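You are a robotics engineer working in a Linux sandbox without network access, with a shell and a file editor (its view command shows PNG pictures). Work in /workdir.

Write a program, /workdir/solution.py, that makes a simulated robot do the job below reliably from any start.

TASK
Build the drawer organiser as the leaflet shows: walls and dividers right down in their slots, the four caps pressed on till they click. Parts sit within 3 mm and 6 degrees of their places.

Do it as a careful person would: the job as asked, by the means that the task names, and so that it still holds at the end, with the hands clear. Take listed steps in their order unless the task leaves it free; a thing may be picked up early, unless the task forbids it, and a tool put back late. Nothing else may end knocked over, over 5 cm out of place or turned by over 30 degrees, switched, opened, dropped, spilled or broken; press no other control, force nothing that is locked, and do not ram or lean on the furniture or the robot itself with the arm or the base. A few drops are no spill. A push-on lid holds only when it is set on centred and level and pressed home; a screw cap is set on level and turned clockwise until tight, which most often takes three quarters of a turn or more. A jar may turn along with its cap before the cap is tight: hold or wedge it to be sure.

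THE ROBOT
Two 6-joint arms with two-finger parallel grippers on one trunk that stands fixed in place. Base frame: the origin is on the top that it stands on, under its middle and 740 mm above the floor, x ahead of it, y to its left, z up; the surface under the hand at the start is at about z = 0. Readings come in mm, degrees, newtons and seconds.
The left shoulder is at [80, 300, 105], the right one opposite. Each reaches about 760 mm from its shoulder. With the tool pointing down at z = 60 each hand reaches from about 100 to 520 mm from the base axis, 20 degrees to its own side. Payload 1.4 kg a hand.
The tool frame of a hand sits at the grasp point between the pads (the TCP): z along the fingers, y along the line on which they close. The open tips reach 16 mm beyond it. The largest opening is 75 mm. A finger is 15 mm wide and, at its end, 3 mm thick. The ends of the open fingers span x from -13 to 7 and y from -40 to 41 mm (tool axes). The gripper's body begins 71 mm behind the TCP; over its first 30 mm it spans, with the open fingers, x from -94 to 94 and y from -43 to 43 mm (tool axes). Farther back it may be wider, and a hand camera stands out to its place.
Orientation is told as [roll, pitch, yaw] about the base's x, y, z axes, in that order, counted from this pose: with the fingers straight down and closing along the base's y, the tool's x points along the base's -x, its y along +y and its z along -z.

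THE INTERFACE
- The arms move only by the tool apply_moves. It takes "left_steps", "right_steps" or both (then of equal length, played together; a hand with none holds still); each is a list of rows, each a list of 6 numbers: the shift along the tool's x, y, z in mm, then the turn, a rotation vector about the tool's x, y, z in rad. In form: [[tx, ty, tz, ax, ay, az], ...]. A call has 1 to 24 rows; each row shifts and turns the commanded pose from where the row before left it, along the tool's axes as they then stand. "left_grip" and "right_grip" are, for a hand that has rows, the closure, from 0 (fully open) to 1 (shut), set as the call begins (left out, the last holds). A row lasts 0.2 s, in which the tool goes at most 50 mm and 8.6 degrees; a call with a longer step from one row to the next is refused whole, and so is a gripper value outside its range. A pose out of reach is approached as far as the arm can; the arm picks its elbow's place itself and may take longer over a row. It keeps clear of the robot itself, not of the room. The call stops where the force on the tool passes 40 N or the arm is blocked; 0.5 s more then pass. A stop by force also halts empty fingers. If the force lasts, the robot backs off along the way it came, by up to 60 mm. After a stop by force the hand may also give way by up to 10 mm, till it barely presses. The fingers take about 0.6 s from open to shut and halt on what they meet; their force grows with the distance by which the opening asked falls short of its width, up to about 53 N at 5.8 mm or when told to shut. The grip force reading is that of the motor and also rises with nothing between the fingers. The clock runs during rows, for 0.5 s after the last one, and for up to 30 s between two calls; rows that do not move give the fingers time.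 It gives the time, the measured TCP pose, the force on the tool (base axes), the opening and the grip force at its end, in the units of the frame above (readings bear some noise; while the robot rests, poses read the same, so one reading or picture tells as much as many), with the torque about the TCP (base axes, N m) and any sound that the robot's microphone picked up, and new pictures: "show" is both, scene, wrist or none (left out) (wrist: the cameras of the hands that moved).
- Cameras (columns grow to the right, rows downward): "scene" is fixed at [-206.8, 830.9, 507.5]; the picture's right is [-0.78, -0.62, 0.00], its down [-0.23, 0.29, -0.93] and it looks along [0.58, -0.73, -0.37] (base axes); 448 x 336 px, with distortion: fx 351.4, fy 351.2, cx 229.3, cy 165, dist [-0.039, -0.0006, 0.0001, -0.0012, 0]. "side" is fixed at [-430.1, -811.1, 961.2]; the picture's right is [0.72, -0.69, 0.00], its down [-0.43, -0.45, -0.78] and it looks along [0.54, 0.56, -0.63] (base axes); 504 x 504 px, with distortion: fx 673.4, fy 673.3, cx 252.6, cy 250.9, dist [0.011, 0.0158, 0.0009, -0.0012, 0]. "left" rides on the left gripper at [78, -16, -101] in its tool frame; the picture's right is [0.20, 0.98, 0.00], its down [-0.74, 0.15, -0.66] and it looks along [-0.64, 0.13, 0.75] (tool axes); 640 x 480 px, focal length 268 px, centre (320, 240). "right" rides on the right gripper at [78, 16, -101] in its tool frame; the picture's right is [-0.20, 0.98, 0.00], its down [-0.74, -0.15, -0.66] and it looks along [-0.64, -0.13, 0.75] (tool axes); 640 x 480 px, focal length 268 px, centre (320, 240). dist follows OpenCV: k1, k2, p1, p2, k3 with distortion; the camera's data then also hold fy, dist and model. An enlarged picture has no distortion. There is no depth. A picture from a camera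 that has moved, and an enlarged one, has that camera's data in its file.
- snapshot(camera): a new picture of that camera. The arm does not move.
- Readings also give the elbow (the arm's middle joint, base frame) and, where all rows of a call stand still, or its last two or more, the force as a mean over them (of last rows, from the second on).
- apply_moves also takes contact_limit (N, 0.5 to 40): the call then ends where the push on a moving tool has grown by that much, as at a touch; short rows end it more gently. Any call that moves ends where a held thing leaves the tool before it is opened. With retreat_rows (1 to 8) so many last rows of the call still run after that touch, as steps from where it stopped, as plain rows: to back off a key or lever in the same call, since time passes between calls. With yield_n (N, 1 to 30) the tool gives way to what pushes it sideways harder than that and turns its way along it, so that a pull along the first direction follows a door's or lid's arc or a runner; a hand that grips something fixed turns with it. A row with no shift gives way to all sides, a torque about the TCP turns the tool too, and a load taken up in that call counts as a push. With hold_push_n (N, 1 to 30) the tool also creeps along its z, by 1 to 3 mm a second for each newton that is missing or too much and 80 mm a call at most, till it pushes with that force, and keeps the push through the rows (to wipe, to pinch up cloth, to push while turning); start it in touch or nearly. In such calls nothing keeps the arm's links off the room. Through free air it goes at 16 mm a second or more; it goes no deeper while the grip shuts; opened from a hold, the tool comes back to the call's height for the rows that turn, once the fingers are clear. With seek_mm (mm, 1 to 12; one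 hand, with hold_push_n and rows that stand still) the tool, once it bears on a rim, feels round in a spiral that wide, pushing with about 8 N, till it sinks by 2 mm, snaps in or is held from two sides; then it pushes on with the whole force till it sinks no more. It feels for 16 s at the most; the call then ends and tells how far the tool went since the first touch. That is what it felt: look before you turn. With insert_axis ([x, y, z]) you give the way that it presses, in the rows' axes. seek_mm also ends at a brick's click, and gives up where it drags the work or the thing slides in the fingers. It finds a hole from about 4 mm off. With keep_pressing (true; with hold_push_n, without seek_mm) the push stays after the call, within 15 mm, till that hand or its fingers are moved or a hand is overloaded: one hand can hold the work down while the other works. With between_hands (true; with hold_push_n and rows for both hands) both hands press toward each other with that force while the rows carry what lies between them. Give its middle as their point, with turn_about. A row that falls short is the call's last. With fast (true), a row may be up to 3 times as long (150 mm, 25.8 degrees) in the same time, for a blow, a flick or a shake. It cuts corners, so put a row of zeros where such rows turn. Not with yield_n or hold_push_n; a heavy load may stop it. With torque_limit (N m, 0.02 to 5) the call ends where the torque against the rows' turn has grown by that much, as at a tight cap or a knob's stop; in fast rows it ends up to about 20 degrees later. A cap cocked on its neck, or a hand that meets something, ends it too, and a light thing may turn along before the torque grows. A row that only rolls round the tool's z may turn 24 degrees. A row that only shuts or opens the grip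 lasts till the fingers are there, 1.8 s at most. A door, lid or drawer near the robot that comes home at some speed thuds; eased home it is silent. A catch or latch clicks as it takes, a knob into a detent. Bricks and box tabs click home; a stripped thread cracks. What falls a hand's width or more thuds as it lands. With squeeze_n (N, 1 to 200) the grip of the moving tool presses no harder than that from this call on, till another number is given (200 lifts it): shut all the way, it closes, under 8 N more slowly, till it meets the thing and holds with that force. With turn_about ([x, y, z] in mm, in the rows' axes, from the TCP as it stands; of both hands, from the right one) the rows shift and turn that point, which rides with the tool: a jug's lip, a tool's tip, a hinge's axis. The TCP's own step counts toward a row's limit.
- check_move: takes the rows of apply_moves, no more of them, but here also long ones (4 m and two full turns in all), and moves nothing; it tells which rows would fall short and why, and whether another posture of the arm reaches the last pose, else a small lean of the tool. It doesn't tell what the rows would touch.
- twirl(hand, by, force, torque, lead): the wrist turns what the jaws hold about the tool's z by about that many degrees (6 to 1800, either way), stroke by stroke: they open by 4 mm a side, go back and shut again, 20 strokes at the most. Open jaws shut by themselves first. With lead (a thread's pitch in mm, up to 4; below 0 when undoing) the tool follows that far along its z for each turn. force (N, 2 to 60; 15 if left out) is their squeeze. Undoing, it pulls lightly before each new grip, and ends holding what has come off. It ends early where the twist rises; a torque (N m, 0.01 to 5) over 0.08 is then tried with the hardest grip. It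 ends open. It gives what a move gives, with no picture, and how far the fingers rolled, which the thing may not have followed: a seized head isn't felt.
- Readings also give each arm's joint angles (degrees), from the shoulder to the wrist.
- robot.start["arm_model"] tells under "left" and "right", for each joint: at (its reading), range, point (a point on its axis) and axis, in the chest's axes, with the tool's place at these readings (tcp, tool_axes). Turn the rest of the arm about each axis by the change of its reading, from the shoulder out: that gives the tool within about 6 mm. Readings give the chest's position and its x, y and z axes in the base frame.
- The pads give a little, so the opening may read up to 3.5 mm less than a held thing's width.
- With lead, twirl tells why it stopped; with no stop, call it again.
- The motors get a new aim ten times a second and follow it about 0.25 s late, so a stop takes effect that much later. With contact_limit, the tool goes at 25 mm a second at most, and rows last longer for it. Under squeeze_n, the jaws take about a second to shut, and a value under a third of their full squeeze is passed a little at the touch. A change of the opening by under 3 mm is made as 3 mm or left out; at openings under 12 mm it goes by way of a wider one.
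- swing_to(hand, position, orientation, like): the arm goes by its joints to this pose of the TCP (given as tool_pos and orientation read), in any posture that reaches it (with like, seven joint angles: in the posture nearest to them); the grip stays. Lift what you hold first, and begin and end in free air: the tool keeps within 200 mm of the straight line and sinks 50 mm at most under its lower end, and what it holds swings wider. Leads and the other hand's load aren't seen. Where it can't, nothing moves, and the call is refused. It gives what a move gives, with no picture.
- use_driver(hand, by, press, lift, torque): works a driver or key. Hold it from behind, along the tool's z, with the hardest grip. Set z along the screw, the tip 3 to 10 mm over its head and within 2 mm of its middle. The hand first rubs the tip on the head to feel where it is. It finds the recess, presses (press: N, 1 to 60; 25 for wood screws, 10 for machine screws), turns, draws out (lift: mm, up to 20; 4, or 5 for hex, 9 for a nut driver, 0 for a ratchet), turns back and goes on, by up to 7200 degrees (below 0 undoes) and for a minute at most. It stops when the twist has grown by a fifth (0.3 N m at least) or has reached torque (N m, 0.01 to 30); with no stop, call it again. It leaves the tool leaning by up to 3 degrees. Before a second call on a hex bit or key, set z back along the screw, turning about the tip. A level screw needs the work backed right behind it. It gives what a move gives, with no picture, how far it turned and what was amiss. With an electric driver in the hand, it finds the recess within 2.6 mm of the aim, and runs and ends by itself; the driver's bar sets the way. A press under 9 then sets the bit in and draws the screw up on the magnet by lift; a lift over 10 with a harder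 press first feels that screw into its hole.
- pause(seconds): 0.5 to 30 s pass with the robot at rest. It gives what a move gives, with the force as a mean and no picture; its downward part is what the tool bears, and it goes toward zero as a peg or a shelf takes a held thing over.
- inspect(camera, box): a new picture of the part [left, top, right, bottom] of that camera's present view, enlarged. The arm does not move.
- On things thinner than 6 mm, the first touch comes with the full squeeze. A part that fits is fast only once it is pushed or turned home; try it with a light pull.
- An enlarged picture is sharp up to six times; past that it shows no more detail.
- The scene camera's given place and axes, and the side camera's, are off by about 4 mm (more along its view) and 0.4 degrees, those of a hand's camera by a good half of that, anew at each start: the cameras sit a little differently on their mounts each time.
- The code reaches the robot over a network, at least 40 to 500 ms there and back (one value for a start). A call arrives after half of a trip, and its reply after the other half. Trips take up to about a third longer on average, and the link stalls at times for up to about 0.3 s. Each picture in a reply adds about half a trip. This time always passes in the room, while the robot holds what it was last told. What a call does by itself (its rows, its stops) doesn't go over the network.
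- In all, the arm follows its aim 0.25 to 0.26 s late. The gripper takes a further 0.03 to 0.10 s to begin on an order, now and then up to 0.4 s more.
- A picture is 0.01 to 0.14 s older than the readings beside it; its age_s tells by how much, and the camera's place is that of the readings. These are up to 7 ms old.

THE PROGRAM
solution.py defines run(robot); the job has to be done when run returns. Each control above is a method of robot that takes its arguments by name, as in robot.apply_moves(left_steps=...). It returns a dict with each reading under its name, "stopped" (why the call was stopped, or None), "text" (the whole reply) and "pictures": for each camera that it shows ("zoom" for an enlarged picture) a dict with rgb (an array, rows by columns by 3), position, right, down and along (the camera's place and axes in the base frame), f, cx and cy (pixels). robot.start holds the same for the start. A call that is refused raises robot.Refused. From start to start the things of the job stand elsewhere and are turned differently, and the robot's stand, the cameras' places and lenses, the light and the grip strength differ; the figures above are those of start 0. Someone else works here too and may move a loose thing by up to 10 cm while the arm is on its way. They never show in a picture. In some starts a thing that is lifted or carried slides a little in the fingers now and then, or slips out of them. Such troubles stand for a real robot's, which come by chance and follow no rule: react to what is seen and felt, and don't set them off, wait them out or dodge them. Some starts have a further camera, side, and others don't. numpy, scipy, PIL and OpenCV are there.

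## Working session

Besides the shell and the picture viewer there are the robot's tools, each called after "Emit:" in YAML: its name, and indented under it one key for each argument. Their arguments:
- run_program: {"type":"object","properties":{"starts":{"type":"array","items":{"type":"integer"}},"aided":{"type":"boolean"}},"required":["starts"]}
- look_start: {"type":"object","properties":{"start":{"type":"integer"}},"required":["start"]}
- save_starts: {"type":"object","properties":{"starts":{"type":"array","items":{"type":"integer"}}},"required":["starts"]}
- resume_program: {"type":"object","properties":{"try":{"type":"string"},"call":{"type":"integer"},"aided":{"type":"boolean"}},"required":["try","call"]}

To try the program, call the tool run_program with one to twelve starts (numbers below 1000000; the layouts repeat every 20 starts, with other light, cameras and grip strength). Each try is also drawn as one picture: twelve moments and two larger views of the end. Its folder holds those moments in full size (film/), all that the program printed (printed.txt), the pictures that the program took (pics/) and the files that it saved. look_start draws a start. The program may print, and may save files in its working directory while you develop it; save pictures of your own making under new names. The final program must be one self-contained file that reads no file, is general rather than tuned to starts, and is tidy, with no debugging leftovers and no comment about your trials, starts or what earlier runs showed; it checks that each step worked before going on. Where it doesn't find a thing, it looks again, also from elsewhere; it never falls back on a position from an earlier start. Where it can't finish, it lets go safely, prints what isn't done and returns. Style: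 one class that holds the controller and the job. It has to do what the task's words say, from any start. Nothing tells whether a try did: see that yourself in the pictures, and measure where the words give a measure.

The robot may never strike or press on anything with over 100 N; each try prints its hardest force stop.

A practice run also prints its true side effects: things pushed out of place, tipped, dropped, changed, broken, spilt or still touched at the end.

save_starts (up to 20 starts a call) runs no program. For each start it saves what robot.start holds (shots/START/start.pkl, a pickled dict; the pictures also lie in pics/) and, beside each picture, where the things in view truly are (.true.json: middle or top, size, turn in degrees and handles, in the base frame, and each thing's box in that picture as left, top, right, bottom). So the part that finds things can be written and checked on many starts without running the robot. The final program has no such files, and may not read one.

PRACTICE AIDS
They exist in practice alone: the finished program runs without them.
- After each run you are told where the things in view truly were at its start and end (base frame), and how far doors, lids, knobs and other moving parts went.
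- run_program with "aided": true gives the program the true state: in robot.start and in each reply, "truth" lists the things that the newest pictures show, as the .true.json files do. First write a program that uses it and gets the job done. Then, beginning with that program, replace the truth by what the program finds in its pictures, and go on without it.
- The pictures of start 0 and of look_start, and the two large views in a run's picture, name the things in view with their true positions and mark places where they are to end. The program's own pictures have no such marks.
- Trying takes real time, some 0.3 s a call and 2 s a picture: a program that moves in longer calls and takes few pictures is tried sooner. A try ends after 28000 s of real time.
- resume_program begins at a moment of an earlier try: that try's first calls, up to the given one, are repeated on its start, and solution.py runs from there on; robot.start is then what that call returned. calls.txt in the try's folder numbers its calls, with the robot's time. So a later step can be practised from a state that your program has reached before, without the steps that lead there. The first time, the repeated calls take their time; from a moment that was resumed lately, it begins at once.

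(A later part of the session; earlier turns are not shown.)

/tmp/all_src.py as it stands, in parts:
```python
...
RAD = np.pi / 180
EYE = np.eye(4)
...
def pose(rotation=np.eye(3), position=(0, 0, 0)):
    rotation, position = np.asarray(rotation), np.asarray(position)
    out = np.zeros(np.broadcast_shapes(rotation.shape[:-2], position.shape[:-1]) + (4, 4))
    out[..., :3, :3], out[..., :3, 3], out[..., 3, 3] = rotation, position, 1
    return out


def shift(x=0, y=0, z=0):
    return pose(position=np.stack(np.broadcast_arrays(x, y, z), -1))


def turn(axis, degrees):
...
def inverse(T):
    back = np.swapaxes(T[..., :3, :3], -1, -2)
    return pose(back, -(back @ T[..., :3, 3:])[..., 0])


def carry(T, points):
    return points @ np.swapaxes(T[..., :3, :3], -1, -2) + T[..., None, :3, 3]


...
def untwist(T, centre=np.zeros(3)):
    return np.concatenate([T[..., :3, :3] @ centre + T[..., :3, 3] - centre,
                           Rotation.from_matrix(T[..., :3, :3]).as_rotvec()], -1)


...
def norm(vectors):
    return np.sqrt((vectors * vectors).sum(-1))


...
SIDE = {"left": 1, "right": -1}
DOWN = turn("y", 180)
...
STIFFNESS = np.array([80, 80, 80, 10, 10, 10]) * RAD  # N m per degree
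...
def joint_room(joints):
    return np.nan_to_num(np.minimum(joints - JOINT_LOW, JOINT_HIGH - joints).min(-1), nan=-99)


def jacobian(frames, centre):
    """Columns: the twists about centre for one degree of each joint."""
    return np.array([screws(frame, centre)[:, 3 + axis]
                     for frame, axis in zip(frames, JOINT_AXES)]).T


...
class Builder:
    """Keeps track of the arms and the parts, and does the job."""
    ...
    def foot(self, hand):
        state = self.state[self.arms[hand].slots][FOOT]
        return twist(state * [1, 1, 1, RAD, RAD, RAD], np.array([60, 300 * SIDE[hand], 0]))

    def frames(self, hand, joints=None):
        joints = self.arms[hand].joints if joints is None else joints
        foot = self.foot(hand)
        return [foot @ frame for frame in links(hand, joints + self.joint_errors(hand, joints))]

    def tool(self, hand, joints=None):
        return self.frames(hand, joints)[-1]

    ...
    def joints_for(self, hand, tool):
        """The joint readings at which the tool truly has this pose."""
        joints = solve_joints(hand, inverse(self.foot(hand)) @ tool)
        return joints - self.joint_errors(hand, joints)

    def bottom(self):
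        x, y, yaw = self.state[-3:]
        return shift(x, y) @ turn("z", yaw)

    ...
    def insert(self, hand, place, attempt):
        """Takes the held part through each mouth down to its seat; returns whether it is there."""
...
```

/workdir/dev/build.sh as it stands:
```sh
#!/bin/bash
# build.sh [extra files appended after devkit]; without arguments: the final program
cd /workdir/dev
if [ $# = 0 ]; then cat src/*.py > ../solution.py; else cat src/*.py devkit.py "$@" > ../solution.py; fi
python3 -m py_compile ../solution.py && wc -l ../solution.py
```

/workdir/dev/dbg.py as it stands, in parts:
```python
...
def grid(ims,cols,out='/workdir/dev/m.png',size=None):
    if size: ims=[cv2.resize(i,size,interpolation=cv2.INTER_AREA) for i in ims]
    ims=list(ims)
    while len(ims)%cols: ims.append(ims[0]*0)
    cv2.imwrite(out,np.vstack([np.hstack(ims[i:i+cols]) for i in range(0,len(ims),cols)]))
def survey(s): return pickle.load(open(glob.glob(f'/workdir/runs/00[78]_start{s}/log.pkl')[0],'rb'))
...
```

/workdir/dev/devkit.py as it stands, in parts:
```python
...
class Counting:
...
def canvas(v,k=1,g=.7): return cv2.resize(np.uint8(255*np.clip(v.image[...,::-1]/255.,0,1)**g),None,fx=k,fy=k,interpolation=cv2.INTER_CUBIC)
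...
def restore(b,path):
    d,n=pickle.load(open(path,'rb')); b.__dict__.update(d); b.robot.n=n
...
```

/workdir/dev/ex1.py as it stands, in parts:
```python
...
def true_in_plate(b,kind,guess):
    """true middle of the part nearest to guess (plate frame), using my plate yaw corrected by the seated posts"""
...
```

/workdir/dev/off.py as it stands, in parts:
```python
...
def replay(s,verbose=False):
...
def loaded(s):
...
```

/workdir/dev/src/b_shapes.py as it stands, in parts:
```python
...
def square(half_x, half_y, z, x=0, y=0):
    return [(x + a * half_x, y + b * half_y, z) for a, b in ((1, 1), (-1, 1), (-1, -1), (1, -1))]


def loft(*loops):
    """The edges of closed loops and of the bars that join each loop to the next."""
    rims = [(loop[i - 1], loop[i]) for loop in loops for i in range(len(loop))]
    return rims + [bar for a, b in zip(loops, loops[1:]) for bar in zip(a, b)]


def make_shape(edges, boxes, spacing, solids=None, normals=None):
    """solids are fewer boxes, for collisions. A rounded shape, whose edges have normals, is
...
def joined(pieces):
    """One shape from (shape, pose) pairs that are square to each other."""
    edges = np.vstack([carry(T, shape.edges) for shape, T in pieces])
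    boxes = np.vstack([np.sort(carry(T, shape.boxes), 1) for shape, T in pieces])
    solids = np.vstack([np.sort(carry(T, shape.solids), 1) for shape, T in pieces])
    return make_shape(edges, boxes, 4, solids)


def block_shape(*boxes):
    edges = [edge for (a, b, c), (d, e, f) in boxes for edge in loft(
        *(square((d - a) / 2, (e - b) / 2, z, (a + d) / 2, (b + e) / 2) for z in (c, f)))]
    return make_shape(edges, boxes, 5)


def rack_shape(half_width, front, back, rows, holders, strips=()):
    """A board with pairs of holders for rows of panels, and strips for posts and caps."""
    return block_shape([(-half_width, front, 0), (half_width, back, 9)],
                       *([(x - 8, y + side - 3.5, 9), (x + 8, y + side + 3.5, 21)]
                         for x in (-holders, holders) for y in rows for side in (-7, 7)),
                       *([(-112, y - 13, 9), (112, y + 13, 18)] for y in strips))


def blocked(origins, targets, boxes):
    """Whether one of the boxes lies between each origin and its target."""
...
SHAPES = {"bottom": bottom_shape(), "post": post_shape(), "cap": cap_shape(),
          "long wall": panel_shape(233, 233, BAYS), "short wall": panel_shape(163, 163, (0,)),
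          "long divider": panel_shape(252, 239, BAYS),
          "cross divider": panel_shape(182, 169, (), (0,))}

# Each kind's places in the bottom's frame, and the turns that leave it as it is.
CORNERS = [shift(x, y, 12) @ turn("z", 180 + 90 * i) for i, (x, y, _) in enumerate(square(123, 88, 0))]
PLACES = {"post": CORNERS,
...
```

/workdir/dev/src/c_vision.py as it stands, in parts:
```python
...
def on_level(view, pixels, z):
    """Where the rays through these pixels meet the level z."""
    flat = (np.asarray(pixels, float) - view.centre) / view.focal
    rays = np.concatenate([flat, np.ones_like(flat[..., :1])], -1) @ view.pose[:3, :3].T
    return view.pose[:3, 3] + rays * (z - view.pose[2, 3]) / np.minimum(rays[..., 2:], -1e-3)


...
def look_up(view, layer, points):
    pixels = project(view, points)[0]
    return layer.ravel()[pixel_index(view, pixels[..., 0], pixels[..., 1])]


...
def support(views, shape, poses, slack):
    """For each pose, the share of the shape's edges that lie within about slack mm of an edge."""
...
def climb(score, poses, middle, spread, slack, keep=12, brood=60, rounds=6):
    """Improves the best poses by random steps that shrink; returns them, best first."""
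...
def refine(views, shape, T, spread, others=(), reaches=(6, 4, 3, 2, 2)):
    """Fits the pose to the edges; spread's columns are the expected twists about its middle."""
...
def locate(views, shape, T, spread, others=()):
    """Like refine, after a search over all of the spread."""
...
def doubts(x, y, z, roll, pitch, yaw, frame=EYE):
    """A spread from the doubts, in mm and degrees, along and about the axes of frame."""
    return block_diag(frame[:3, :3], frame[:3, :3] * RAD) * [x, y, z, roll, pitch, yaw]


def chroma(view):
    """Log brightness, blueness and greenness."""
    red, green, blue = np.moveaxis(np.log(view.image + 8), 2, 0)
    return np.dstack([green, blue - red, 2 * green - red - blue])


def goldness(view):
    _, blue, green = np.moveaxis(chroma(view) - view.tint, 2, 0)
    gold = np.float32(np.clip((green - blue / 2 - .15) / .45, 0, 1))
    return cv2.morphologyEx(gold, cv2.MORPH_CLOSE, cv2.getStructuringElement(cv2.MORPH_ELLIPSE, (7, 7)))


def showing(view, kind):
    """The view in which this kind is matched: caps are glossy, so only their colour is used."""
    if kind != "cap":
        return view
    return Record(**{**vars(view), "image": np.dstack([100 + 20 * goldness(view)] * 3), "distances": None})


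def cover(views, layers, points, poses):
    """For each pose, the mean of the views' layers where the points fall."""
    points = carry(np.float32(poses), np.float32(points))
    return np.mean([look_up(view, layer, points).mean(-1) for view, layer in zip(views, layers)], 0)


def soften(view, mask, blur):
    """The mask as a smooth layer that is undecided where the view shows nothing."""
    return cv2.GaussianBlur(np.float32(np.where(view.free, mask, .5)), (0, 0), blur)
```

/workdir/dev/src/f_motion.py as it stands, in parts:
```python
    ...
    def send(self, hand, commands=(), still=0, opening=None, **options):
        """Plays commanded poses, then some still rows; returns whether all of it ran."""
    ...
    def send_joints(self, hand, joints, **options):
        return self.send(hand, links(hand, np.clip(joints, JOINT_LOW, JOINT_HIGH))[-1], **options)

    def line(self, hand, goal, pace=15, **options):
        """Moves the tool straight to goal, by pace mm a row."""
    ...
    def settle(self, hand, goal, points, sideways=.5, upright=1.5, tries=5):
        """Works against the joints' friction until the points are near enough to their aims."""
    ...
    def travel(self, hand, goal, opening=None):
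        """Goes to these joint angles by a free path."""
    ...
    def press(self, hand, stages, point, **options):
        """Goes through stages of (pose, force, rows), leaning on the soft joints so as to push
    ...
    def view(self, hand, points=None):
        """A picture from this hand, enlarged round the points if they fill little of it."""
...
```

Emit:
resume_program:
  try: "023_start7"
  call: 350
  aided: true

```text
start 7: the program ran to its end; ended at 648 s after 40 calls; force stops 0; side effects: insert post2 is still touched; insert cap2 is still touched; insert short0 is still touched; picture: runs/026_start7/film.png
truly, at the start (base frame, mm): organiser bottom middle [440.0, 56.0, 6.0], turned 89.0 degrees; corner post middle [405.0, 448.0, 41.0], turned -90.0 degrees; corner post middle [405.0, 386.0, 41.0], turned -90.0 degrees; corner post middle [405.0, 324.0, 41.0], turned -90.0 degrees; corner post middle [405.0, 262.0, 41.0], turned -90.0 degrees; long organiser wall middle [248.0, 355.0, 37.0], turned -90.0 degrees; short organiser wall middle [333.0, -158.0, 37.0], turned 12.0 degrees; long organiser wall middle [294.0, 355.0, 37.0], turned -90.0 degrees; short organiser wall middle [343.0, -205.0, 37.0], turned 12.0 degrees; long divider middle [340.0, 355.0, 37.0], turned -90.0 degrees; cross divider middle [352.0, -252.0, 37.0], turned 12.0 degrees; cross divider middle [362.0, -299.0, 37.0], turned 12.0 degrees; cross divider middle [372.0, -346.0, 37.0], turned 12.0 degrees; post cap middle [451.0, 465.0, 18.0], turned 60.0 degrees; post cap middle [500.0, 370.0, 18.0], turned -62.0 degrees; post cap middle [470.0, 324.0, 19.0], turned -90.0 degrees
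truly, at the end (base frame, mm): organiser bottom middle [440.0, 56.0, 6.0], turned 89.0 degrees; corner post middle [526.0, -69.0, 36.0], turned 89.0 degrees; corner post middle [530.0, 177.0, 35.0], turned 179.0 degrees; corner post middle [354.0, 181.0, 35.0], turned -91.0 degrees; corner post middle [350.0, -65.0, 35.0], turned -1.0 degrees; long organiser wall middle [528.0, 54.0, 40.0], turned -91.0 degrees; short organiser wall middle [442.0, 179.0, 39.0], turned -1.0 degrees; long organiser wall middle [352.0, 58.0, 39.0], turned -91.0 degrees; short organiser wall middle [437.0, -67.0, 40.0], turned -1.0 degrees; long divider middle [439.0, 56.0, 40.0], turned -91.0 degrees; cross divider middle [438.0, 10.0, 40.0], turned -1.0 degrees; cross divider middle [441.0, 126.0, 39.0], turned -1.0 degrees; cross divider middle [440.0, 72.0, 40.0], turned -1.0 degrees; post cap middle [419.0, 484.0, 18.0], turned 110.0 degrees; post cap middle [513.0, 375.0, 12.0], turned -63.0 degrees; post cap middle [354.0, 181.0, 72.0], turned 88.0 degrees
take q 0.85 [462.58 319.35  17.85] [ 0.06  1.71 -0.33]
take q 0.93 [463.21 319.67  18.12] [-0.21 -1.54  0.13]
take q 0.83 [463.32 319.03  16.76] [-1.6  -1.64 -0.39]
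  width 25.8 moved [-0.31  0.01  0.18  0.01 -0.1  -0.05]
  hold q 0.94 n 26 [ 0.33  0.25 -5.36  0.49  3.13 -0.32] off square [ 0.33  0.48 -0.33]
  hold q 0.58 n 31 [-2.07  1.22 -1.52  0.06  0.06  0.34] off square [1.25 0.06 0.34]
  plate True q 0.86 (1, 0.4) [ 0.8  -0.3  -0.26]
  hold q 0.87 n 26 [ 2.   -0.72 -2.99  0.4   4.16 -0.1 ] off square [0.7  0.5  0.21]
  hold q 0.76 n 29 [-0.03  0.05 -0.59  0.   -0.29 -0.73] off square [ 1.36  0.08 -0.39]
bias [ 1.09  1.02 -4.07]
post 0.7426332 114 [ 0.03 -0.09  0.05 -0.07  0.25  0.27]
checkpoint cap 368
    over [-0.6  0.1 11.5]
    in 373 [-0.5  0.4  4.3]
[0. 0.] 4.31952934955213 true [1.59 0.75 8.5 ]
    over [ 1.3  0.5 11.5]
    in 376 [2.  1.3 1.9]
[1.3 0. ] 1.8967160328067836 true [-0.39 -0.29  5.5 ]
checkpoint capin 377
5 [2.65 1.51 0.89] [-1.6, 1.7, 7.4] [-0.39 -0.29  5.5 ]
10 [2.87 1.96 0.1 ] [-0.8, 2.0, 12.0] [-0.39 -0.29  5.5 ]
15 [ 3.43  2.13 -0.58] [-1.8, 0.4, 14.4] [-0.39 -0.29  5.5 ]
20 [ 3.44  2.41 -1.26] [-0.7, 0.6, 18.9] [-0.39 -0.29  5.5 ]
25 [ 4.69  4.26 -4.32] [-0.4, 0.1, 23.9] [-0.39 -0.29  5.5 ]
30 [ 5.33  5.19 -7.03] [-1.1, -0.2, 24.5] [-0.39 -0.29  4.5 ]
  hold q 0.90 n 28 [ 2.1  -0.8  -2.42  0.34  3.16  0.07] off square [ 0.63  0.4  -0.34]
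  hold q 0.81 n 28 [ 0.75 -0.31 -0.87 -0.17 -0.46 -0.7 ] off square [ 1.   -0.08 -1.09]
```

```bash
cd /workdir/dev
cat > ex2run.py <<'EOF'
def run(robot):
    b=Builder(Counting(robot)); restore(b,'/workdir/runs/026_start7/ck_capin.pkl'); h='left'; part=b.arms[h].part; S=b.S
    tr=lambda:(b.view(h),true_in_plate(b,'cap',S[:3,3])-S[:3,3]-[0,0,.5])[1]
    b.send_joints(h,[b.arms[h].joints]); b.send(h,still=3,opening=38); b.arms[h].part=None; part.state='placed'
    b.line(h,shift(z=25)@b.tool(h),pace=8,still=1); print(tr()); b.send(h,still=3,opening=0)
    top=carry(b.bottom()@S,np.array([[0,0,14.5]]))[0]; r=np.random.default_rng(0)
    R=turn('z',r.uniform(-180,180,4000))@turn('y',r.uniform(-25,35,4000))@turn('x',r.uniform(-20,20,4000))@DOWN
    tips=np.array([(x,y,16) for x in (-6,4.5) for y in (-2.5,2.5)]); low=carry(R,tips); pt=tips[low[...,2].argmin(1)]
    G=shift(*top)@R@pose(position=-pt); J=b.joints_for(h,G); ok=joint_room(J)>15
    tau=np.array([jacobian(b.frames(h,j),top)[2]/RAD/1000 for j in J[ok]]); i=norm(tau/STIFFNESS).argmin(); print(tau[i]/STIFFNESS*30,J[ok][i]); G=G[ok][i]; pt=pt[ok][i]
    assert b.travel(h,b.joints_for(h,shift(z=12)@G)); b.line(h,shift(z=3)@G,pace=5); b.settle(h,shift(z=3)@G,pt[None],1.5,2)
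    for F in (5,10,15,20,24,27,30,33,36,39):
        ok=b.press(h,[(G,F,3)],pt); print(F,carry(b.tool(h),pt[None])[0]-top,b.reply[h+'_force'],tr())
        if not ok or 'click' in b.reply['text']: break
    print(b.reply['text'][-400:].split('truth')[0],list(b.reply))
    b.line(h,shift(z=20)@G,pace=5); print(tr())
EOF
./build.sh ex1.py ex2run.py
```

```text
1237 ../solution.py
```

Emit:
resume_program:
  try: "026_start7"
  call: 377
  aided: true

```text
start 7: the program ran to its end; ended at 669 s after 29 calls; force stops 0; side effects: none; picture: runs/027_start7/film.png
truly, at the start (base frame, mm): organiser bottom middle [440.0, 56.0, 6.0], turned 89.0 degrees; corner post middle [405.0, 448.0, 41.0], turned -90.0 degrees; corner post middle [405.0, 386.0, 41.0], turned -90.0 degrees; corner post middle [405.0, 324.0, 41.0], turned -90.0 degrees; corner post middle [405.0, 262.0, 41.0], turned -90.0 degrees; long organiser wall middle [248.0, 355.0, 37.0], turned -90.0 degrees; short organiser wall middle [333.0, -158.0, 37.0], turned 12.0 degrees; long organiser wall middle [294.0, 355.0, 37.0], turned -90.0 degrees; short organiser wall middle [343.0, -205.0, 37.0], turned 12.0 degrees; long divider middle [340.0, 355.0, 37.0], turned -90.0 degrees; cross divider middle [352.0, -252.0, 37.0], turned 12.0 degrees; cross divider middle [362.0, -299.0, 37.0], turned 12.0 degrees; cross divider middle [372.0, -346.0, 37.0], turned 12.0 degrees; post cap middle [451.0, 465.0, 18.0], turned 60.0 degrees; post cap middle [500.0, 370.0, 18.0], turned -62.0 degrees; post cap middle [470.0, 324.0, 19.0], turned -90.0 degrees
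truly, at the end (base frame, mm): organiser bottom middle [440.0, 56.0, 6.0], turned 89.0 degrees; corner post middle [526.0, -69.0, 35.0], turned 89.0 degrees; corner post middle [530.0, 178.0, 35.0], turned 179.0 degrees; corner post middle [354.0, 181.0, 35.0], turned -91.0 degrees; corner post middle [349.0, -65.0, 35.0], turned -1.0 degrees; long organiser wall middle [528.0, 55.0, 40.0], turned -91.0 degrees; short organiser wall middle [442.0, 179.0, 40.0], turned -1.0 degrees; long organiser wall middle [351.0, 58.0, 40.0], turned -91.0 degrees; short organiser wall middle [437.0, -67.0, 40.0], turned -1.0 degrees; long divider middle [439.0, 56.0, 40.0], turned -91.0 degrees; cross divider middle [438.0, 10.0, 40.0], turned -1.0 degrees; cross divider middle [440.0, 127.0, 40.0], turned -1.0 degrees; cross divider middle [439.0, 72.0, 40.0], turned -1.0 degrees; post cap middle [419.0, 484.0, 18.0], turned 110.0 degrees; post cap middle [513.0, 375.0, 12.0], turned -63.0 degrees; post cap middle [354.0, 181.0, 68.0], turned 89.0 degrees
[-0.39 -0.29  1.5 ]
[ 0.05 -6.29 -5.34  0.5  -0.53 -0.2 ] [-21.61   9.96  98.35  62.17   6.23  25.45]
5 [-2.52  1.44 -5.97] [-3.8, 1.9, 1.5] [-0.39 -0.29  1.5 ]
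10 [-2.84  1.6  -6.44] [-1.0, 0.4, 5.1] [-0.39 -0.29  1.5 ]
15 [-3.14  1.77 -7.63] [0.3, 1.0, 10.8] [-0.39 -0.29  1.5 ]
   [391] heard: snap
20 [-2.61  2.04 -8.64] [0.6, -0.7, 15.5] [-0.39 -0.29  0.5 ]
24 [-3.06  2.02 -8.93] [0.9, -0.5, 18.5] [-0.28 -0.45  0.5 ]
27 [-3.13  1.92 -9.22] [0.5, -0.2, 20.9] [-0.28 -0.45  0.5 ]
30 [-4.31  2.56 -9.99] [0.9, -0.6, 22.7] [-0.36 -0.33  0.5 ]
33 [ -5.19   2.91 -11.85] [0.0, -0.8, 25.8] [-0.36 -0.33  0.5 ]
36 [ -5.45   2.68 -13.84] [2.5, -0.5, 28.1] [-0.34 -1.33  0.5 ]
39 [ -5.52   2.94 -14.53] [0.9, 0.0, 30.1] [-0.34 -1.33  0.5 ]
-30.4, -55.0]
right_force: [0.1, 0.1, 0.4]
right_moment: [-0.02, 0.02, -0.02]
right_grip_width: 18.2
right_gripper_force: 0.0
right_joint angles: [-54.8, -25.2, 0.0, 104.6, 70.2, 90.4, 0.1]
right_elbow: [7.0, -223.9, 344.0]
left joints allow a turn about the tool's z of: [150.0, -90.0]
chest position: [-0.0, -0.1, 105.1]
chest axes: [[1.0, 0.0, 0.0004], [0.0, 1.0, 0.0002], [-0.0004, -0.0002, 1.0]] ['stopped', 'text', 'time', 'left_tool_pos', 'left_orientation', 'left_force', 'left_moment', 'left_grip_width', 'left_gripper_force', 'left_joint angles', 'left_elbow', 'right_tool_pos', 'right_orientation', 'right_force', 'right_moment', 'right_grip_width', 'right_gripper_force', 'right_joint angles', 'right_elbow', "left joints allow a turn about the tool's z of", 'chest position', 'chest axes', 'truth', 'pictures']
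[-0.36 -0.33  0.5 ]
```

```bash
cd /workdir/dev
python3 - <<'EOF'
import json,numpy as np
for s in range(20):
    T=json.load(open(f'/workdir/shots/{s}/pics/000_scene.true.json'))['things']
    f=lambda n:[(int(t['centre'][0]),int(t['centre'][1]),int(t['centre'][2]),int(t['yaw'])) for t in T if n in t['name']]
    print(s,f('long org')[1],[x[3] for x in f('long')],f('cross')[0],[x[3] for x in f('short')+f('cross')],set(x[2] for x in f('wall')+f('divider')))
EOF
python3 - <<'EOF'
import sys; sys.path.insert(0,'/workdir/dev')
from off import *
b,V,tr=loaded(24)
print([(v.hand,int(v.focal)) for v in V]); 
log,pics=survey(24); b2,out,st=replay(24); print(np.round([v.joints for v in out]))
grid([canvas(v) for v in V],5,size=(320,240))
EOF
```

```text
0 (294, 255, 37, -90) [-90, -90, -90] (335, -342, 37, -11) [-11, -11, -11, -11, -11] {37}
1 (294, 355, 37, -90) [-90, -90, -90] (335, -256, 37, 0) [0, 0, 0, 0, 0] {37}
2 (294, 355, 37, -90) [-90, -90, -90] (289, -262, 37, 4) [4, 4, 4, 4, 4] {37}
3 (283, 263, 37, -93) [-93, -93, -93] (310, -339, 37, -7) [-7, -7, -7, -7, -7] {37}
4 (244, 155, 37, -90) [-90, -90, -90] (247, -460, 37, 5) [5, 5, 5, 5, 5] {37}
5 (294, 355, 37, -90) [-90, -90, -90] (347, -251, 37, 4) [4, 4, 4, 4, 4] {37}
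6 (294, 155, 37, -90) [-90, -90, -90] (298, -440, 37, 10) [10, 10, 10, 10, 10] {37}
7 (294, 355, 37, -90) [-90, -90, -90] (352, -252, 37, 12) [12, 12, 12, 12, 12] {37}
8 (294, 205, 37, -90) [-90, -90, -90] (288, -410, 37, -4) [-4, -4, -4, -4, -4] {37}
9 (294, 255, 37, -90) [-90, -90, -90] (327, -363, 37, -6) [-6, -6, -6, -6, -6] {37}
10 (294, 205, 37, -90) [-90, -90, -90] (325, -407, 37, 0) [0, 0, 0, 0, 0] {37}
11 (294, 305, 37, -90) [-90, -90, -90] (341, -309, 37, -5) [-5, -5, -5, -5, -5] {37}
12 (237, 300, 37, -87) [-87, -87, -87] (267, -299, 37, 1) [1, 1, 1, 1, 1] {37}
13 (242, 323, 37, -95) [-95, -95, -95] (294, -309, 37, 0) [0, 0, 0, 0, 0] {37}
14 (294, 155, 37, -90) [-90, -90, -90] (281, -449, 37, 11) [11, 11, 11, 11, 11] {37}
15 (294, 255, 37, -90) [-90, -90, -90] (359, -351, 37, 1) [1, 1, 1, 1, 1] {37}
16 (294, 305, 37, -90) [-90, -90, -90] (276, -301, 37, 7) [7, 7, 7, 7, 7] {37}
17 (294, 355, 37, -90) [-90, -90, -90] (346, -258, 37, 11) [11, 11, 11, 11, 11] {37}
18 (294, 305, 37, -90) [-90, -90, -90] (348, -295, 37, -8) [-8, -8, -8, -8, -8] {37}
19 (294, 355, 37, -90) [-90, -90, -90] (326, -245, 37, 5) [5, 5, 5, 5, 5] {37}
[('left', 268), ('left', 420), ('left', 268), ('left', 415), ('left', 268), ('left', 268), ('left', 268), ('left', 268), ('left', 457), ('right', 268), ('right', 268), ('right', 268), ('right', 268), ('right', 268), ('right', 268)]
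[[  10.   -8.   85.   75.  -28.  105.]
 [  10.   -8.   85.   75.  -28.  105.]
 [ -20.    2.   78.   70.  -30.  103.]
 [ -20.    2.   78.   70.  -30.  103.]
 [ -42.   10.   76.   78.  -21.  105.]
 [ -45.  -15.  110.   78.   -0.    0.]
 [ -70.    0.   75.   76.   42. -102.]
 [ -28.  -10.   82.   80.   34.  -96.]
 [ -28.  -10.   82.   80.   34.  -96.]
 [ -10.   -8.   85.   75.   28. -104.]
 [  20.    3.   78.   70.   30. -103.]
 [  42.   10.   76.   78.   20. -105.]
 [  45.  -15.  109.   79.    0.   -1.]
 [  70.   -1.   76.   76.  -42.  101.]
 [  28.  -10.   82.   79.  -33.   96.]]
```

View /workdir/dev/m.png

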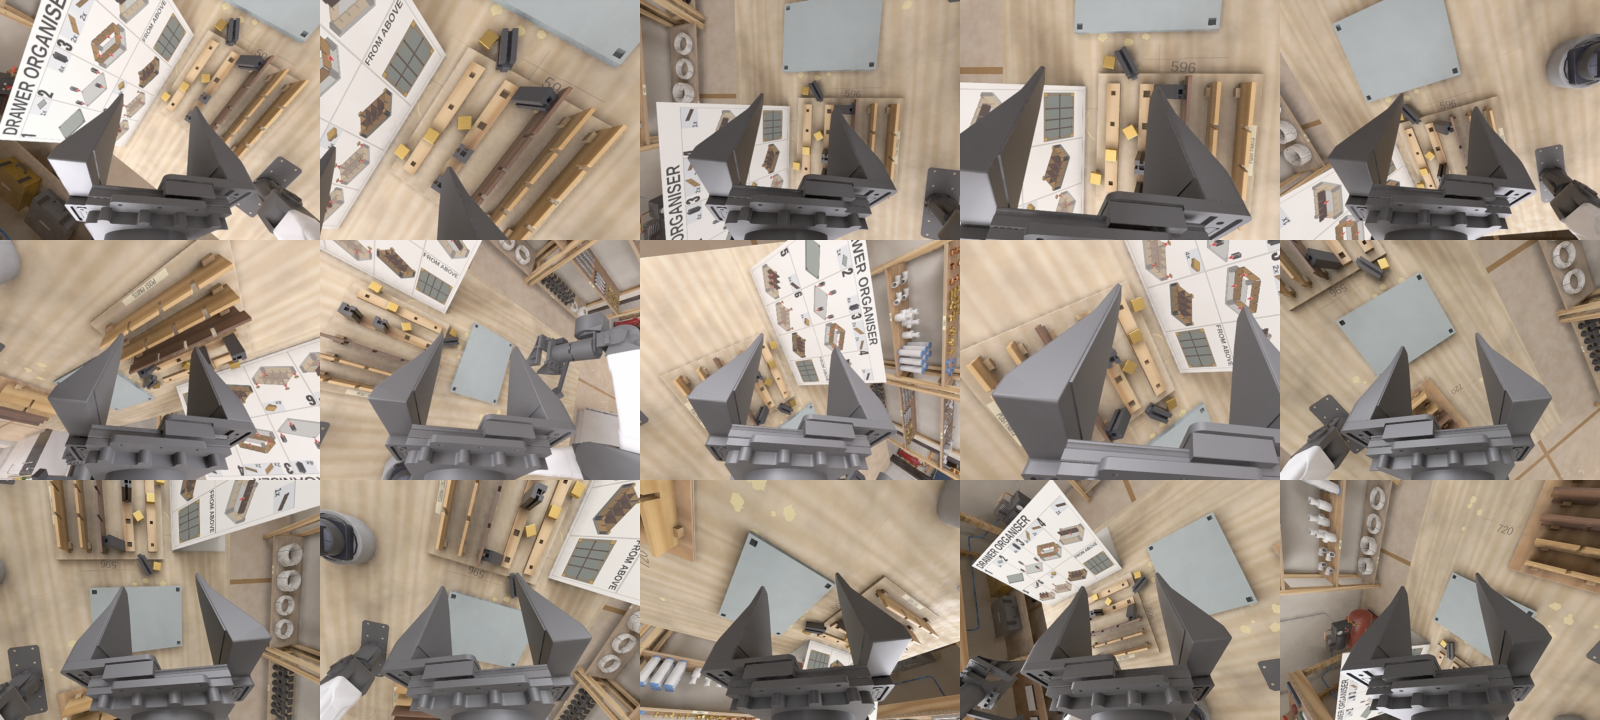

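```bash
cd /workdir/dev; python3 - <<'EOF'
p='src/b_shapes.py'; s=open(p).read()
s=s.replace('''
# Each kind's places in the bottom's frame''','''
# The two racks, each with the panels that it is loaded with.
RACKS = [(rack_shape(132, -78, 211, (-46, 0, 46), 102, (111, 176)),
          [(kind, shift(0, y, 9.3)) for kind, y in zip(2 * ["long wall"] + ["long divider"], (-46, 0, 46))]),
         (rack_shape(114, -119, 119, (-96, -48, 0, 48, 96), 57),
          [(kind, shift(0, y, 9.3)) for kind, y in zip(2 * ["short wall"] + 3 * ["cross divider"],
                                                       (96, 48, 0, -48, -96))])]

# The leaflet's leaning face, and the stand as a whole; both from the middle of its foot.
SHEET = make_shape(loft([(x, y * .4695, y * .883) for x, y, _ in square(212.5, 152.5, 0, 0, 152.5)]),
                   [[(-212, 0, 0), (212, 1, 1)]], 8)
STAND = block_shape(*([(-215, y * .4695 - 3, 0), (215, 200, y * .883 + 10)] for y in range(0, 305, 12)))

# Each kind's places in the bottom's frame''')
open(p,'w').write(s)
EOF
cat > src/c_z_find.py <<'EOF'


# ---------------------------------------------------------------------------------------------
# Finding things

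TABLE = np.array([(90, -620), (680, 620)])


def on_table(count, random):
    """Random upright poses all over the table."""
    return shift(*random.uniform(*TABLE, (count, 2)).T) @ turn("z", random.uniform(-180, 180, count))


def in_batches(score, poses, *arguments):
    return np.concatenate([score(poses[i:i + 4000], *arguments) for i in range(0, len(poses), 4000)])


def panel_colour(view):
    """Where the view shows wood that is darker and warmer than the table's."""
    bright, blue, _ = np.moveaxis(chroma(view) - view.tint, 2, 0)
    return (blue < -.13) | ((bright < -.45) & (blue < .1))


def find_rack(views, shape, random):
    """The fit of a loaded rack, wherever it stands."""
    tops = shape.points[shape.points[:, 2] > 60]
    tops = tops[random.choice(len(tops), 50)] - [0, 0, 4]
    layers = [soften(view, panel_colour(view), 3) for view in views]
    poses = on_table(80000, random)
    colour = in_batches(lambda poses: cover(views, layers, tops, poses), poses)
    poses, _ = climb(lambda poses, slack: support(views, shape, poses, slack),
                     poses[np.argsort(-colour)[:4000]], shape.middle, doubts(12, 12, 0, 0, 0, 3), 6, 24, 40)
    moves = np.array([shift(x, y) @ turn("z", yaw) for x, y, yaw in product(
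        (-30, 0, 30), (-94, -47, 0, 47, 94), (0, 180))])
    poses, _ = climb(lambda poses, slack: support(views, shape, poses, slack), poses[0] @ moves,
                     shape.middle, doubts(8, 2, 0, 0, 0, .5, poses[0]), 4, 30, 30)
    return refine(views, shape, poses[0], doubts(2, 2, .5, .2, .2, .5))


def find_leaflet(views, random):
    """The pose of the leaflet's stand, or None."""
    def paper(view):
        bright, blue, _ = np.moveaxis(chroma(view) - view.tint, 2, 0)
        return cv2.blur(np.float32((blue > .17) & (bright > -.12)), (9, 9)) > .25

    layers = [soften(view, paper(view), 4) for view in views]
    middle = SHEET.points.mean(0)
    inside, outside = (middle + (SHEET.points[::3] - middle) * scale for scale in (.92, 1.1))

    def score(poses, _=0):
        return cover(views, layers, inside, poses) - cover(views, layers, outside, poses)

    poses = shift(60) @ on_table(20000, random)
    poses, scores = climb(score, poses[np.argsort(-in_batches(score, poses))[:20]], middle,
                          doubts(25, 25, 0, 0, 0, 8), 0)
    return refine(views, SHEET, poses[0], doubts(5, 5, 1, .3, .3, 1)).pose, scores[0]


def own_colour(view, kind):
    """Where the view shows the colour of a post or of a cap."""
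    if kind == "cap":
        return goldness(view) > .6
    bright, blue, _ = np.moveaxis(chroma(view) - view.tint, 2, 0)
    return (bright < -.42) & (blue > .2)


def find_spots(views, kind, known):
    """Where the views agree on this kind's colour outside the known (shape, pose) pairs."""
    heights = (8, 16, 26, 38, 50) if kind == "post" else (5, 12, 18, 24)
    grid = np.float32(np.stack(np.meshgrid(*(np.arange(*ends, 5) for ends in TABLE.T), heights), -1))
    points = grid.reshape(-1, 3)
    votes, voters = np.zeros((2, len(points)))
    for view in views:
        layer = cv2.blur(np.float32(own_colour(view, kind)), (5, 5))
        free = look_up(view, view.free, points)
        votes, voters = votes + free * look_up(view, layer, points), voters + free
    index = np.flatnonzero((votes > 1.2) & (votes > .3 * voters))
    points, voters = points[index], voters[index]
    for view in views:
        hidden = np.any([blocked(carry(inverse(T), view.pose[None, :3, 3]), carry(inverse(T), points),
                                 shape.solids) for shape, T in known], 0)
        voters -= hidden * look_up(view, view.free, points)
    share = np.minimum(votes[index], voters) / (voters + .5)
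    spots = []
    while len(points) and len(spots) < 12:
        near = norm(points[:, None] - points) < 12 if len(points) < 3000 else np.eye(len(points), dtype=bool)
        best = (near @ (share ** 4)).argmax()
        if share[near[best]].max() < .5:
            break
        spots.append((np.average(points[near[best]], 0, share[near[best]] ** 4), (near @ share ** 4)[best]))
        keep = norm(points - spots[-1][0]) > (30 if kind == "post" else 20)
        points, share = points[keep], share[keep]
    return spots
EOF
cat > t.py <<'EOF'
from off import *
import sys
def prep(s):
    b,V,tr=loaded(s)
    for h in SIDE:
        px=[]
        for v in V:
            if v.hand==h and v.focal<270:
                g=on_level(v,np.dstack(np.meshgrid(range(0,640,4),range(0,480,4))),0)[...,:2]
                px.append(chroma(v)[::4,::4][(v.free[::4,::4]>0)&(np.abs(g-[350,0])<[250,500]).all(-1)])
        t=np.median(np.vstack(px),0)
        for v in V:
            if v.hand==h: v.tint=t
    return b,V,tr
if __name__=='__main__':
  for s in map(int,sys.argv[1:]):
    b,V,tr=prep(s); r=np.random.default_rng(0); o=''
    W=[v for v in V if v.focal<270]
    for (sh,load),vs,ref in zip(RACKS,([V[0],V[5],V[6]],[V[9],V[12],V[13],V[14]]),([T for k,T,t in tr if k=='long wall'][1],[T for k,T,t in tr if k=='cross divider'][0])):
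        t0=time.time(); f=find_rack(vs,joined([(sh,EYE)]+[(SHAPES[k],T) for k,T in load]),r); e=untwist(inverse(ref)@f.pose); o+=' q %.2f n %d e %.0f %.0f %.0f %.1f t %.1f |'%(f.quality,f.count,*e[:3],e[5]/RAD,time.time()-t0)
        if load[0][0]=='long wall': L=f.pose
    t0=time.time(); T,sc=find_leaflet(W,r); e=untwist(inverse(L)@T); print(s,o,'leaf %.2f %.0f %.0f %.1f t %.1f'%(sc,e[0],e[1],e[5]/RAD,time.time()-t0))
EOF
export OMP_NUM_THREADS=1 OPENBLAS_NUM_THREADS=1; (python3 t.py $(seq 20 29) > /tmp/a.txt 2>&1 & python3 t.py $(seq 30 39) > /tmp/b.txt 2>&1; wait); cat /tmp/a.txt /tmp/b.txt
```

```text
20  q 0.75 n 3436 e 0 0 -8 0.1 t 1.8 | q 0.70 n 3399 e -0 -1 -10 -0.0 t 1.9 | leaf 0.26 -100 243 0.2 t 1.5
21  q 0.67 n 2270 e 0 1 -10 -0.3 t 1.6 | q 0.65 n 3564 e -3 0 -8 -0.7 t 2.0 | leaf 0.23 -105 243 -0.1 t 1.4
22  q 0.73 n 2187 e 1 1 -10 -0.1 t 1.5 | q 0.69 n 3347 e -1 -0 -9 -0.4 t 1.8 | leaf 0.22 -104 244 -0.2 t 1.3
23  q 0.70 n 3113 e 1 -1 -9 0.1 t 1.5 | q 0.69 n 2900 e 0 -1 -10 -0.5 t 1.9 | leaf 0.29 -112 234 2.2 t 1.4
24  q 0.69 n 3558 e 1 -2 -9 0.3 t 1.5 | q 0.77 n 1140 e 1 -2 -10 -0.2 t 1.7 | leaf 0.35 -99 241 0.2 t 1.3
25  q 0.66 n 2252 e -0 2 -11 -0.3 t 1.4 | q 0.65 n 3665 e -1 2 -10 -0.5 t 2.0 | leaf 0.22 -100 241 0.4 t 1.5
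26  q 0.64 n 3529 e 0 -1 -9 0.3 t 1.5 | q 0.64 n 1443 e 0 1 -9 -0.2 t 1.7 | leaf 0.34 -101 242 -0.1 t 1.2
27  q 0.72 n 2292 e 1 -1 -9 0.2 t 1.4 | q 0.76 n 3909 e 0 -0 -9 -0.4 t 1.8 | leaf 0.23 -116 241 0.1 t 1.3
28  q 0.69 n 3267 e -0 3 -9 -0.5 t 1.5 | q 0.72 n 1632 e -2 0 -9 -0.3 t 1.7 | leaf 0.29 -115 244 0.6 t 1.3
29  q 0.74 n 3281 e 0 -1 -9 0.1 t 1.3 | q 0.59 n 2774 e 2 -0 -10 179.9 t 1.8 | leaf 0.26 -87 247 1.3 t 1.2
30  q 0.65 n 3286 e -0 -1 -9 0.4 t 1.7 | q 0.70 n 2267 e 2 -0 -9 0.6 t 2.0 | leaf 0.29 -115 247 -0.0 t 1.5
31  q 0.63 n 2908 e 0 -1 -10 0.2 t 1.7 | q 0.71 n 3367 e 0 0 -10 0.5 t 2.2 | leaf 0.22 -137 249 -0.4 t 1.5
32  q 0.71 n 2707 e 0 -1 -10 0.1 t 1.4 | q 0.61 n 2971 e -0 0 -9 -179.9 t 1.8 | leaf 0.25 -110 249 -3.4 t 1.4
33  q 0.66 n 2109 e 1 -1 -9 0.0 t 1.4 | q 0.55 n 3052 e 1 -0 -9 -179.7 t 1.6 | leaf 0.24 -102 235 5.5 t 1.4
34  q 0.64 n 3458 e 1 2 -9 -0.3 t 1.3 | q 0.39 n 2647 e 173 564 -11 -100.9 t 1.6 | leaf 0.34 -103 243 0.0 t 1.4
35  q 0.70 n 2869 e 0 -1 -10 0.2 t 1.4 | q 0.66 n 2990 e -0 -0 -9 0.4 t 1.8 | leaf 0.29 -128 246 -0.0 t 1.3
36  q 0.69 n 2401 e 0 -2 -9 0.4 t 1.2 | q 0.64 n 2775 e 1 0 -9 -0.2 t 1.6 | leaf 0.28 -105 243 -0.0 t 1.4
37  q 0.79 n 2230 e 1 -2 -10 0.3 t 1.2 | q 0.53 n 3766 e 3 1 -10 179.9 t 1.6 | leaf 0.23 -103 243 -0.3 t 1.2
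38  q 0.75 n 2607 e 1 -0 -10 -0.1 t 1.2 | q 0.74 n 3561 e -0 1 -10 0.2 t 1.4 | leaf 0.26 -79 239 1.0 t 1.3
39  q 0.72 n 2318 e -1 3 -10 -0.5 t 1.3 | q 0.71 n 3529 e -2 2 -9 -0.5 t 1.6 | leaf 0.25 -108 241 -0.9 t 1.3
```

```bash
cd /workdir/dev; python3 - <<'EOF'
p='src/c_z_find.py'; s=open(p).read()
s=s.replace('''def find_rack(views, shape, random):
    """The fit of a loaded rack, wherever it stands."""
''','''def find_rack(views, rack, load, random):
    """The fit of a loaded rack, wherever it stands."""
    shape = joined([(rack, EYE)] + [(SHAPES[kind], T) for kind, T in load])
''')
s=s.replace('''    return refine(views, shape, poses[0], doubts(2, 2, .5, .2, .2, .5))
''','''    # Walls are lighter than dividers, which tells which way round the rack stands.
    tones = [soften(view, chroma(view)[..., 0] - view.tint[0], 1) for view in views]
    first, last = (cover(views, tones, np.linspace((-70, 0, 53), (70, 0, 53), 20), poses[:1] @ T)[0]
                   for _, T in (load[0], load[-1]))
    flip = turn("z", 180 * (first < last and load[0][0] == "short wall"))
    return refine(views, shape, poses[0] @ flip, doubts(2, 2, .5, .2, .2, .5))
''')
s=s.replace('''    return refine(views, SHEET, poses[0], doubts(5, 5, 1, .3, .3, 1)).pose, scores[0]
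''','''    if scores[0] > .1:
        return locate(views, SHEET, poses[0], doubts(15, 5, .5, .2, .2, 2, poses[0])).pose
    return None
''')
s+='''

def likeness(views, kind):
    """A score for poses of a post or cap, from its edges and from its colour."""
    shape, shown = SHAPES[kind], [showing(view, kind) for view in views]
    layers = [soften(view, own_colour(view, kind), 1.5) for view in views]
    low, high = shape.solids[0]
    body = np.array(list(product(*np.linspace(low + 2, high - 2, 3).T)) + [(0, 0, -5)] * 3)

    def score(poses, slack):
        return (support(shown, shape, poses, slack)
                * np.maximum(cover(views, layers, body, poses) - .3, .01))
    return score


def find_small(views, kind, centre, doubt, others, random):
    """The fit of a post or cap that lies anyhow within about doubt of centre."""
    shape = SHAPES[kind]
    faces = np.array([EYE, EYE, turn("x", 90), turn("x", 180)])[random.integers(4, size=2000)]
    turns = np.vstack([turn("z", random.uniform(0, 360, 2000)) @ faces,
                       pose(Rotation.random(2000, random_state=0).as_matrix())])
    poses = (pose(position=centre + random.normal(size=(4000, 3)) * doubt) @ turns
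             @ shift(*-shape.middle))
    score = likeness(views, kind)
    poses, _ = climb(score, poses, shape.middle, doubts(3, 3, 3, 10, 10, 10), 4, 16, 50, 7)
    body = shape.solids[0].mean(0)
    ways = np.array([shift(*body) @ turn("x", over) @ turn("z", yaw) @ shift(0, 0, slide) @ shift(*-body)
                     for over, yaw, slide in product((0, 180), (0, 90, 180, 270), (-4, 0, 4))])
    poses, _ = climb(score, poses[0] @ ways, shape.middle, doubts(1, 1, 1, 2, 2, 2), 1.5, 24, 25, 5)
    return settle_grooves([showing(view, kind) for view in views], kind, poses[0], others)


def settle_grooves(views, kind, T, others):
    """Refines the pose, and turns a post about its axis to where its grooves fit best."""
    fit = refine(views, SHAPES[kind], T, doubts(1.5, 1.5, 1.5, 2, 2, 2), others)
    if kind == "cap":
        return fit
    fits = [refine(views, SHAPES[kind], fit.pose @ turn("z", yaw), doubts(.3, .3, .3, .5, .5, .5), others, (3, 2))
            for yaw in (0, 90, 180, 270)]
    fits.sort(key=lambda fit: -fit.count * (fit.quality - .3))
    fits[0].margin = fits[0].count * (fits[0].quality - .3) - fits[1].count * (fits[1].quality - .3)
    return fits[0]
'''
open(p,'w').write(s)
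EOF
cat > t2.py <<'EOF'
from t import *
for s in map(int,sys.argv[1:]):
    b,V,tr=prep(s); r=np.random.default_rng(0); o=''
    W=[v for v in V if v.focal<270]; known=[]
    for (sh,load),vs,ref in zip(RACKS,([V[0],V[5],V[6]],[V[9],V[12],V[13],V[14]]),([T for k,T,t in tr if k=='long wall'][1],[T for k,T,t in tr if k=='cross divider'][0])):
        f=find_rack(vs,sh,load,r); e=untwist(inverse(ref)@f.pose); o+=' %.0f'%(e[5]/RAD)
        if load[0][0]=='long wall': L=f.pose
        known+=[(sh,f.pose)]+[(SHAPES[k],f.pose@T) for k,T in load]
    T=find_leaflet(W,r); e=untwist(inverse(L)@T); o+=' leaf %.0f %.0f %.1f'%(e[0],e[1],e[5]/RAD); known+=[(STAND,T),(SHAPES['bottom'],b.bottom())]
    pickle.dump(known,open(f'/tmp/known{s}.pkl','wb'))
    for kind in ('post','cap'):
        t0=time.time(); sp=find_spots(W,kind,known); P=np.array([carry(T,SHAPES[k].middle[None])[0] for k,T,t in tr if k==kind])
        o+=' | %s %.1f'%(kind,time.time()-t0)+''.join(' %.0f(%.0f)'%(w,norm(P-p).min()) for p,w in sp[:7])
    print(s,o)
EOF
export OMP_NUM_THREADS=1 OPENBLAS_NUM_THREADS=1; (python3 t2.py $(seq 20 29) > /tmp/a.txt 2>&1 & python3 t2.py $(seq 30 39) > /tmp/b.txt 2>&1; wait); cat /tmp/a.txt /tmp/b.txt
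```

```text
20  0 180 leaf -107 244 -0.5 | post 0.3 7(19) 4(11) 2(444) 2(340) 2(216) 2(11) 2(261) | cap 0.3 16(86) 10(5) 6(5) 4(1) 3(544) 1(537) 1(20)
21  -0 -1 leaf -112 243 0.1 | post 1.3 7(512) 6(19) 6(510) 5(293) 5(12) 4(17) 3(295) | cap 0.2 19(138) 18(4) 11(2) 5(5) 1(143) 0(27)
22  -0 -0 leaf -109 243 -0.2 | post 1.4 20(20) 17(22) 14(28) 9(481) 9(290) 7(17) 7(479) | cap 0.2 22(118) 20(1) 9(5) 9(3) 2(122) 0(22)
23  0 180 leaf -117 234 1.9 | post 0.4 9(288) 7(483) 6(19) 5(298) 4(485) 3(11) 3(11) | cap 0.2 20(2) 14(130) 10(6) 8(2) 0(19) 0(19) 0(146)
24  0 180 leaf -107 242 -0.3 | post 0.4 17(7) 10(21) 7(253) 7(353) 4(27) 3(263) 2(26) | cap 0.2 28(1) 22(2) 15(143) 11(5) 1(19)
25  -0 -1 leaf -109 242 -0.4 | post 0.5 11(574) 9(341) 8(607) 7(335) 7(568) 5(350) 4(11) | cap 0.2 22(81) 13(4) 5(3) 5(2) 0(536) 0(99) 0(21)
26  0 180 leaf -107 243 -0.3 | post 1.6 21(9) 16(9) 10(420) 7(316) 6(304) 6(33) 5(413) | cap 0.2 16(3) 15(100) 13(3) 6(6) 0(100)
27  0 -0 leaf -122 244 -0.1 | post 0.9 7(579) 3(307) 3(610) 2(33) 2(16) 2(14) 2(146) | cap 0.2 11(139) 9(4) 8(6) 7(4) 0(23)
28  -0 180 leaf -121 245 -0.1 | post 0.6 13(451) 8(459) 7(273) 6(20) 4(12) 4(431) 3(281) | cap 0.2 19(6) 18(7) 9(6) 6(123) 1(20) 0(25)
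29  0 180 leaf -97 246 0.9 | post 0.4 18(5) 8(469) 7(472) 5(300) 3(40) 1(220) 1(453) | cap 0.2 27(141) 17(3) 15(2) 12(3) 0(20)
30  0 -179 leaf -120 247 -0.3 | post 1.1 12(10) 11(24) 10(282) 8(279) 7(416) 6(408) 5(10) | cap 0.2 19(4) 14(7) 14(3) 9(79) 0(26) 0(20)
31  0 0 leaf -138 248 -0.4 | post 1.0 17(16) 9(30) 9(22) 6(18) 6(18) 5(263) 4(21) | cap 0.2 22(1) 21(120) 16(2) 14(5) 0(23) 0(556) 0(20)
32  0 -180 leaf -121 249 -3.7 | post 0.3 7(502) 7(20) 5(231) 4(19) 2(25) 1(262) 1(384) | cap 0.2 17(1) 16(64) 5(6) 1(10) 1(22)
33  0 0 leaf -112 234 4.9 | post 1.0 14(265) 9(262) 6(256) 4(24) 3(12) 3(133) 2(262) | cap 0.2 26(103) 16(2) 9(5) 8(6) 0(99) 0(17) 0(240)
34  -0 79 leaf -108 243 -0.4 | post 1.6 15(388) 12(418) 10(403) 8(19) 8(492) 7(378) 6(467) | cap 0.2 23(3) 12(5) 8(125) 8(6) 1(21) 0(25)
35  0 0 leaf -130 247 -0.3 | post 0.8 14(507) 13(302) 11(305) 10(291) 9(525) 6(500) 6(532) | cap 0.2 19(101) 14(3) 14(3) 8(2) 0(19) 0(516) 0(20)
36  0 180 leaf -109 243 -0.2 | post 2.3 24(8) 14(6) 13(511) 11(289) 8(280) 8(160) 8(541) | cap 0.3 18(67) 18(2) 9(3) 4(496) 3(5) 1(507) 1(20)
37  0 -0 leaf -110 243 -0.3 | post 2.0 21(11) 10(25) 8(271) 8(19) 5(89) 5(277) 5(44) | cap 0.2 13(150) 13(3) 12(1) 12(2) 1(591) 0(538) 0(151)
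38  -0 0 leaf -82 239 0.5 | post 1.7 20(11) 11(520) 10(25) 9(529) 8(19) 7(286) 5(604) | cap 0.2 26(197) 21(3) 19(3) 9(3) 1(20) 0(22) 0(214)
39  -0 -0 leaf -116 243 -1.5 | post 1.5 18(9) 17(15) 12(556) 8(27) 8(23) 8(572) 7(16) | cap 0.2 18(4) 11(61) 7(4) 1(22) 1(10) 0(20) 0(51)
```

```bash
cd /workdir/dev; cat > t3.py <<'EOF'
from t import *
ims=[]
for s,i in ((20,0),(27,0),(33,0),(25,6),(35,7),(32,2)):
    b,V,tr=prep(s); v=V[i]; c=chroma(v)-v.tint
    im=canvas(v); m=own_colour(v,'post'); im2=im.copy(); im2[m]=(0,0,255); im2[(c[...,0]<-.42)&~m&(c[...,1]>.08)]=(0,255,0); im2[v.free==0]//=3
    ims+=[im,im2]
grid(ims,4,size=(480,360))
EOF
export OMP_NUM_THREADS=1 OPENBLAS_NUM_THREADS=1; python3 t3.py
```

```text
(no output)
```

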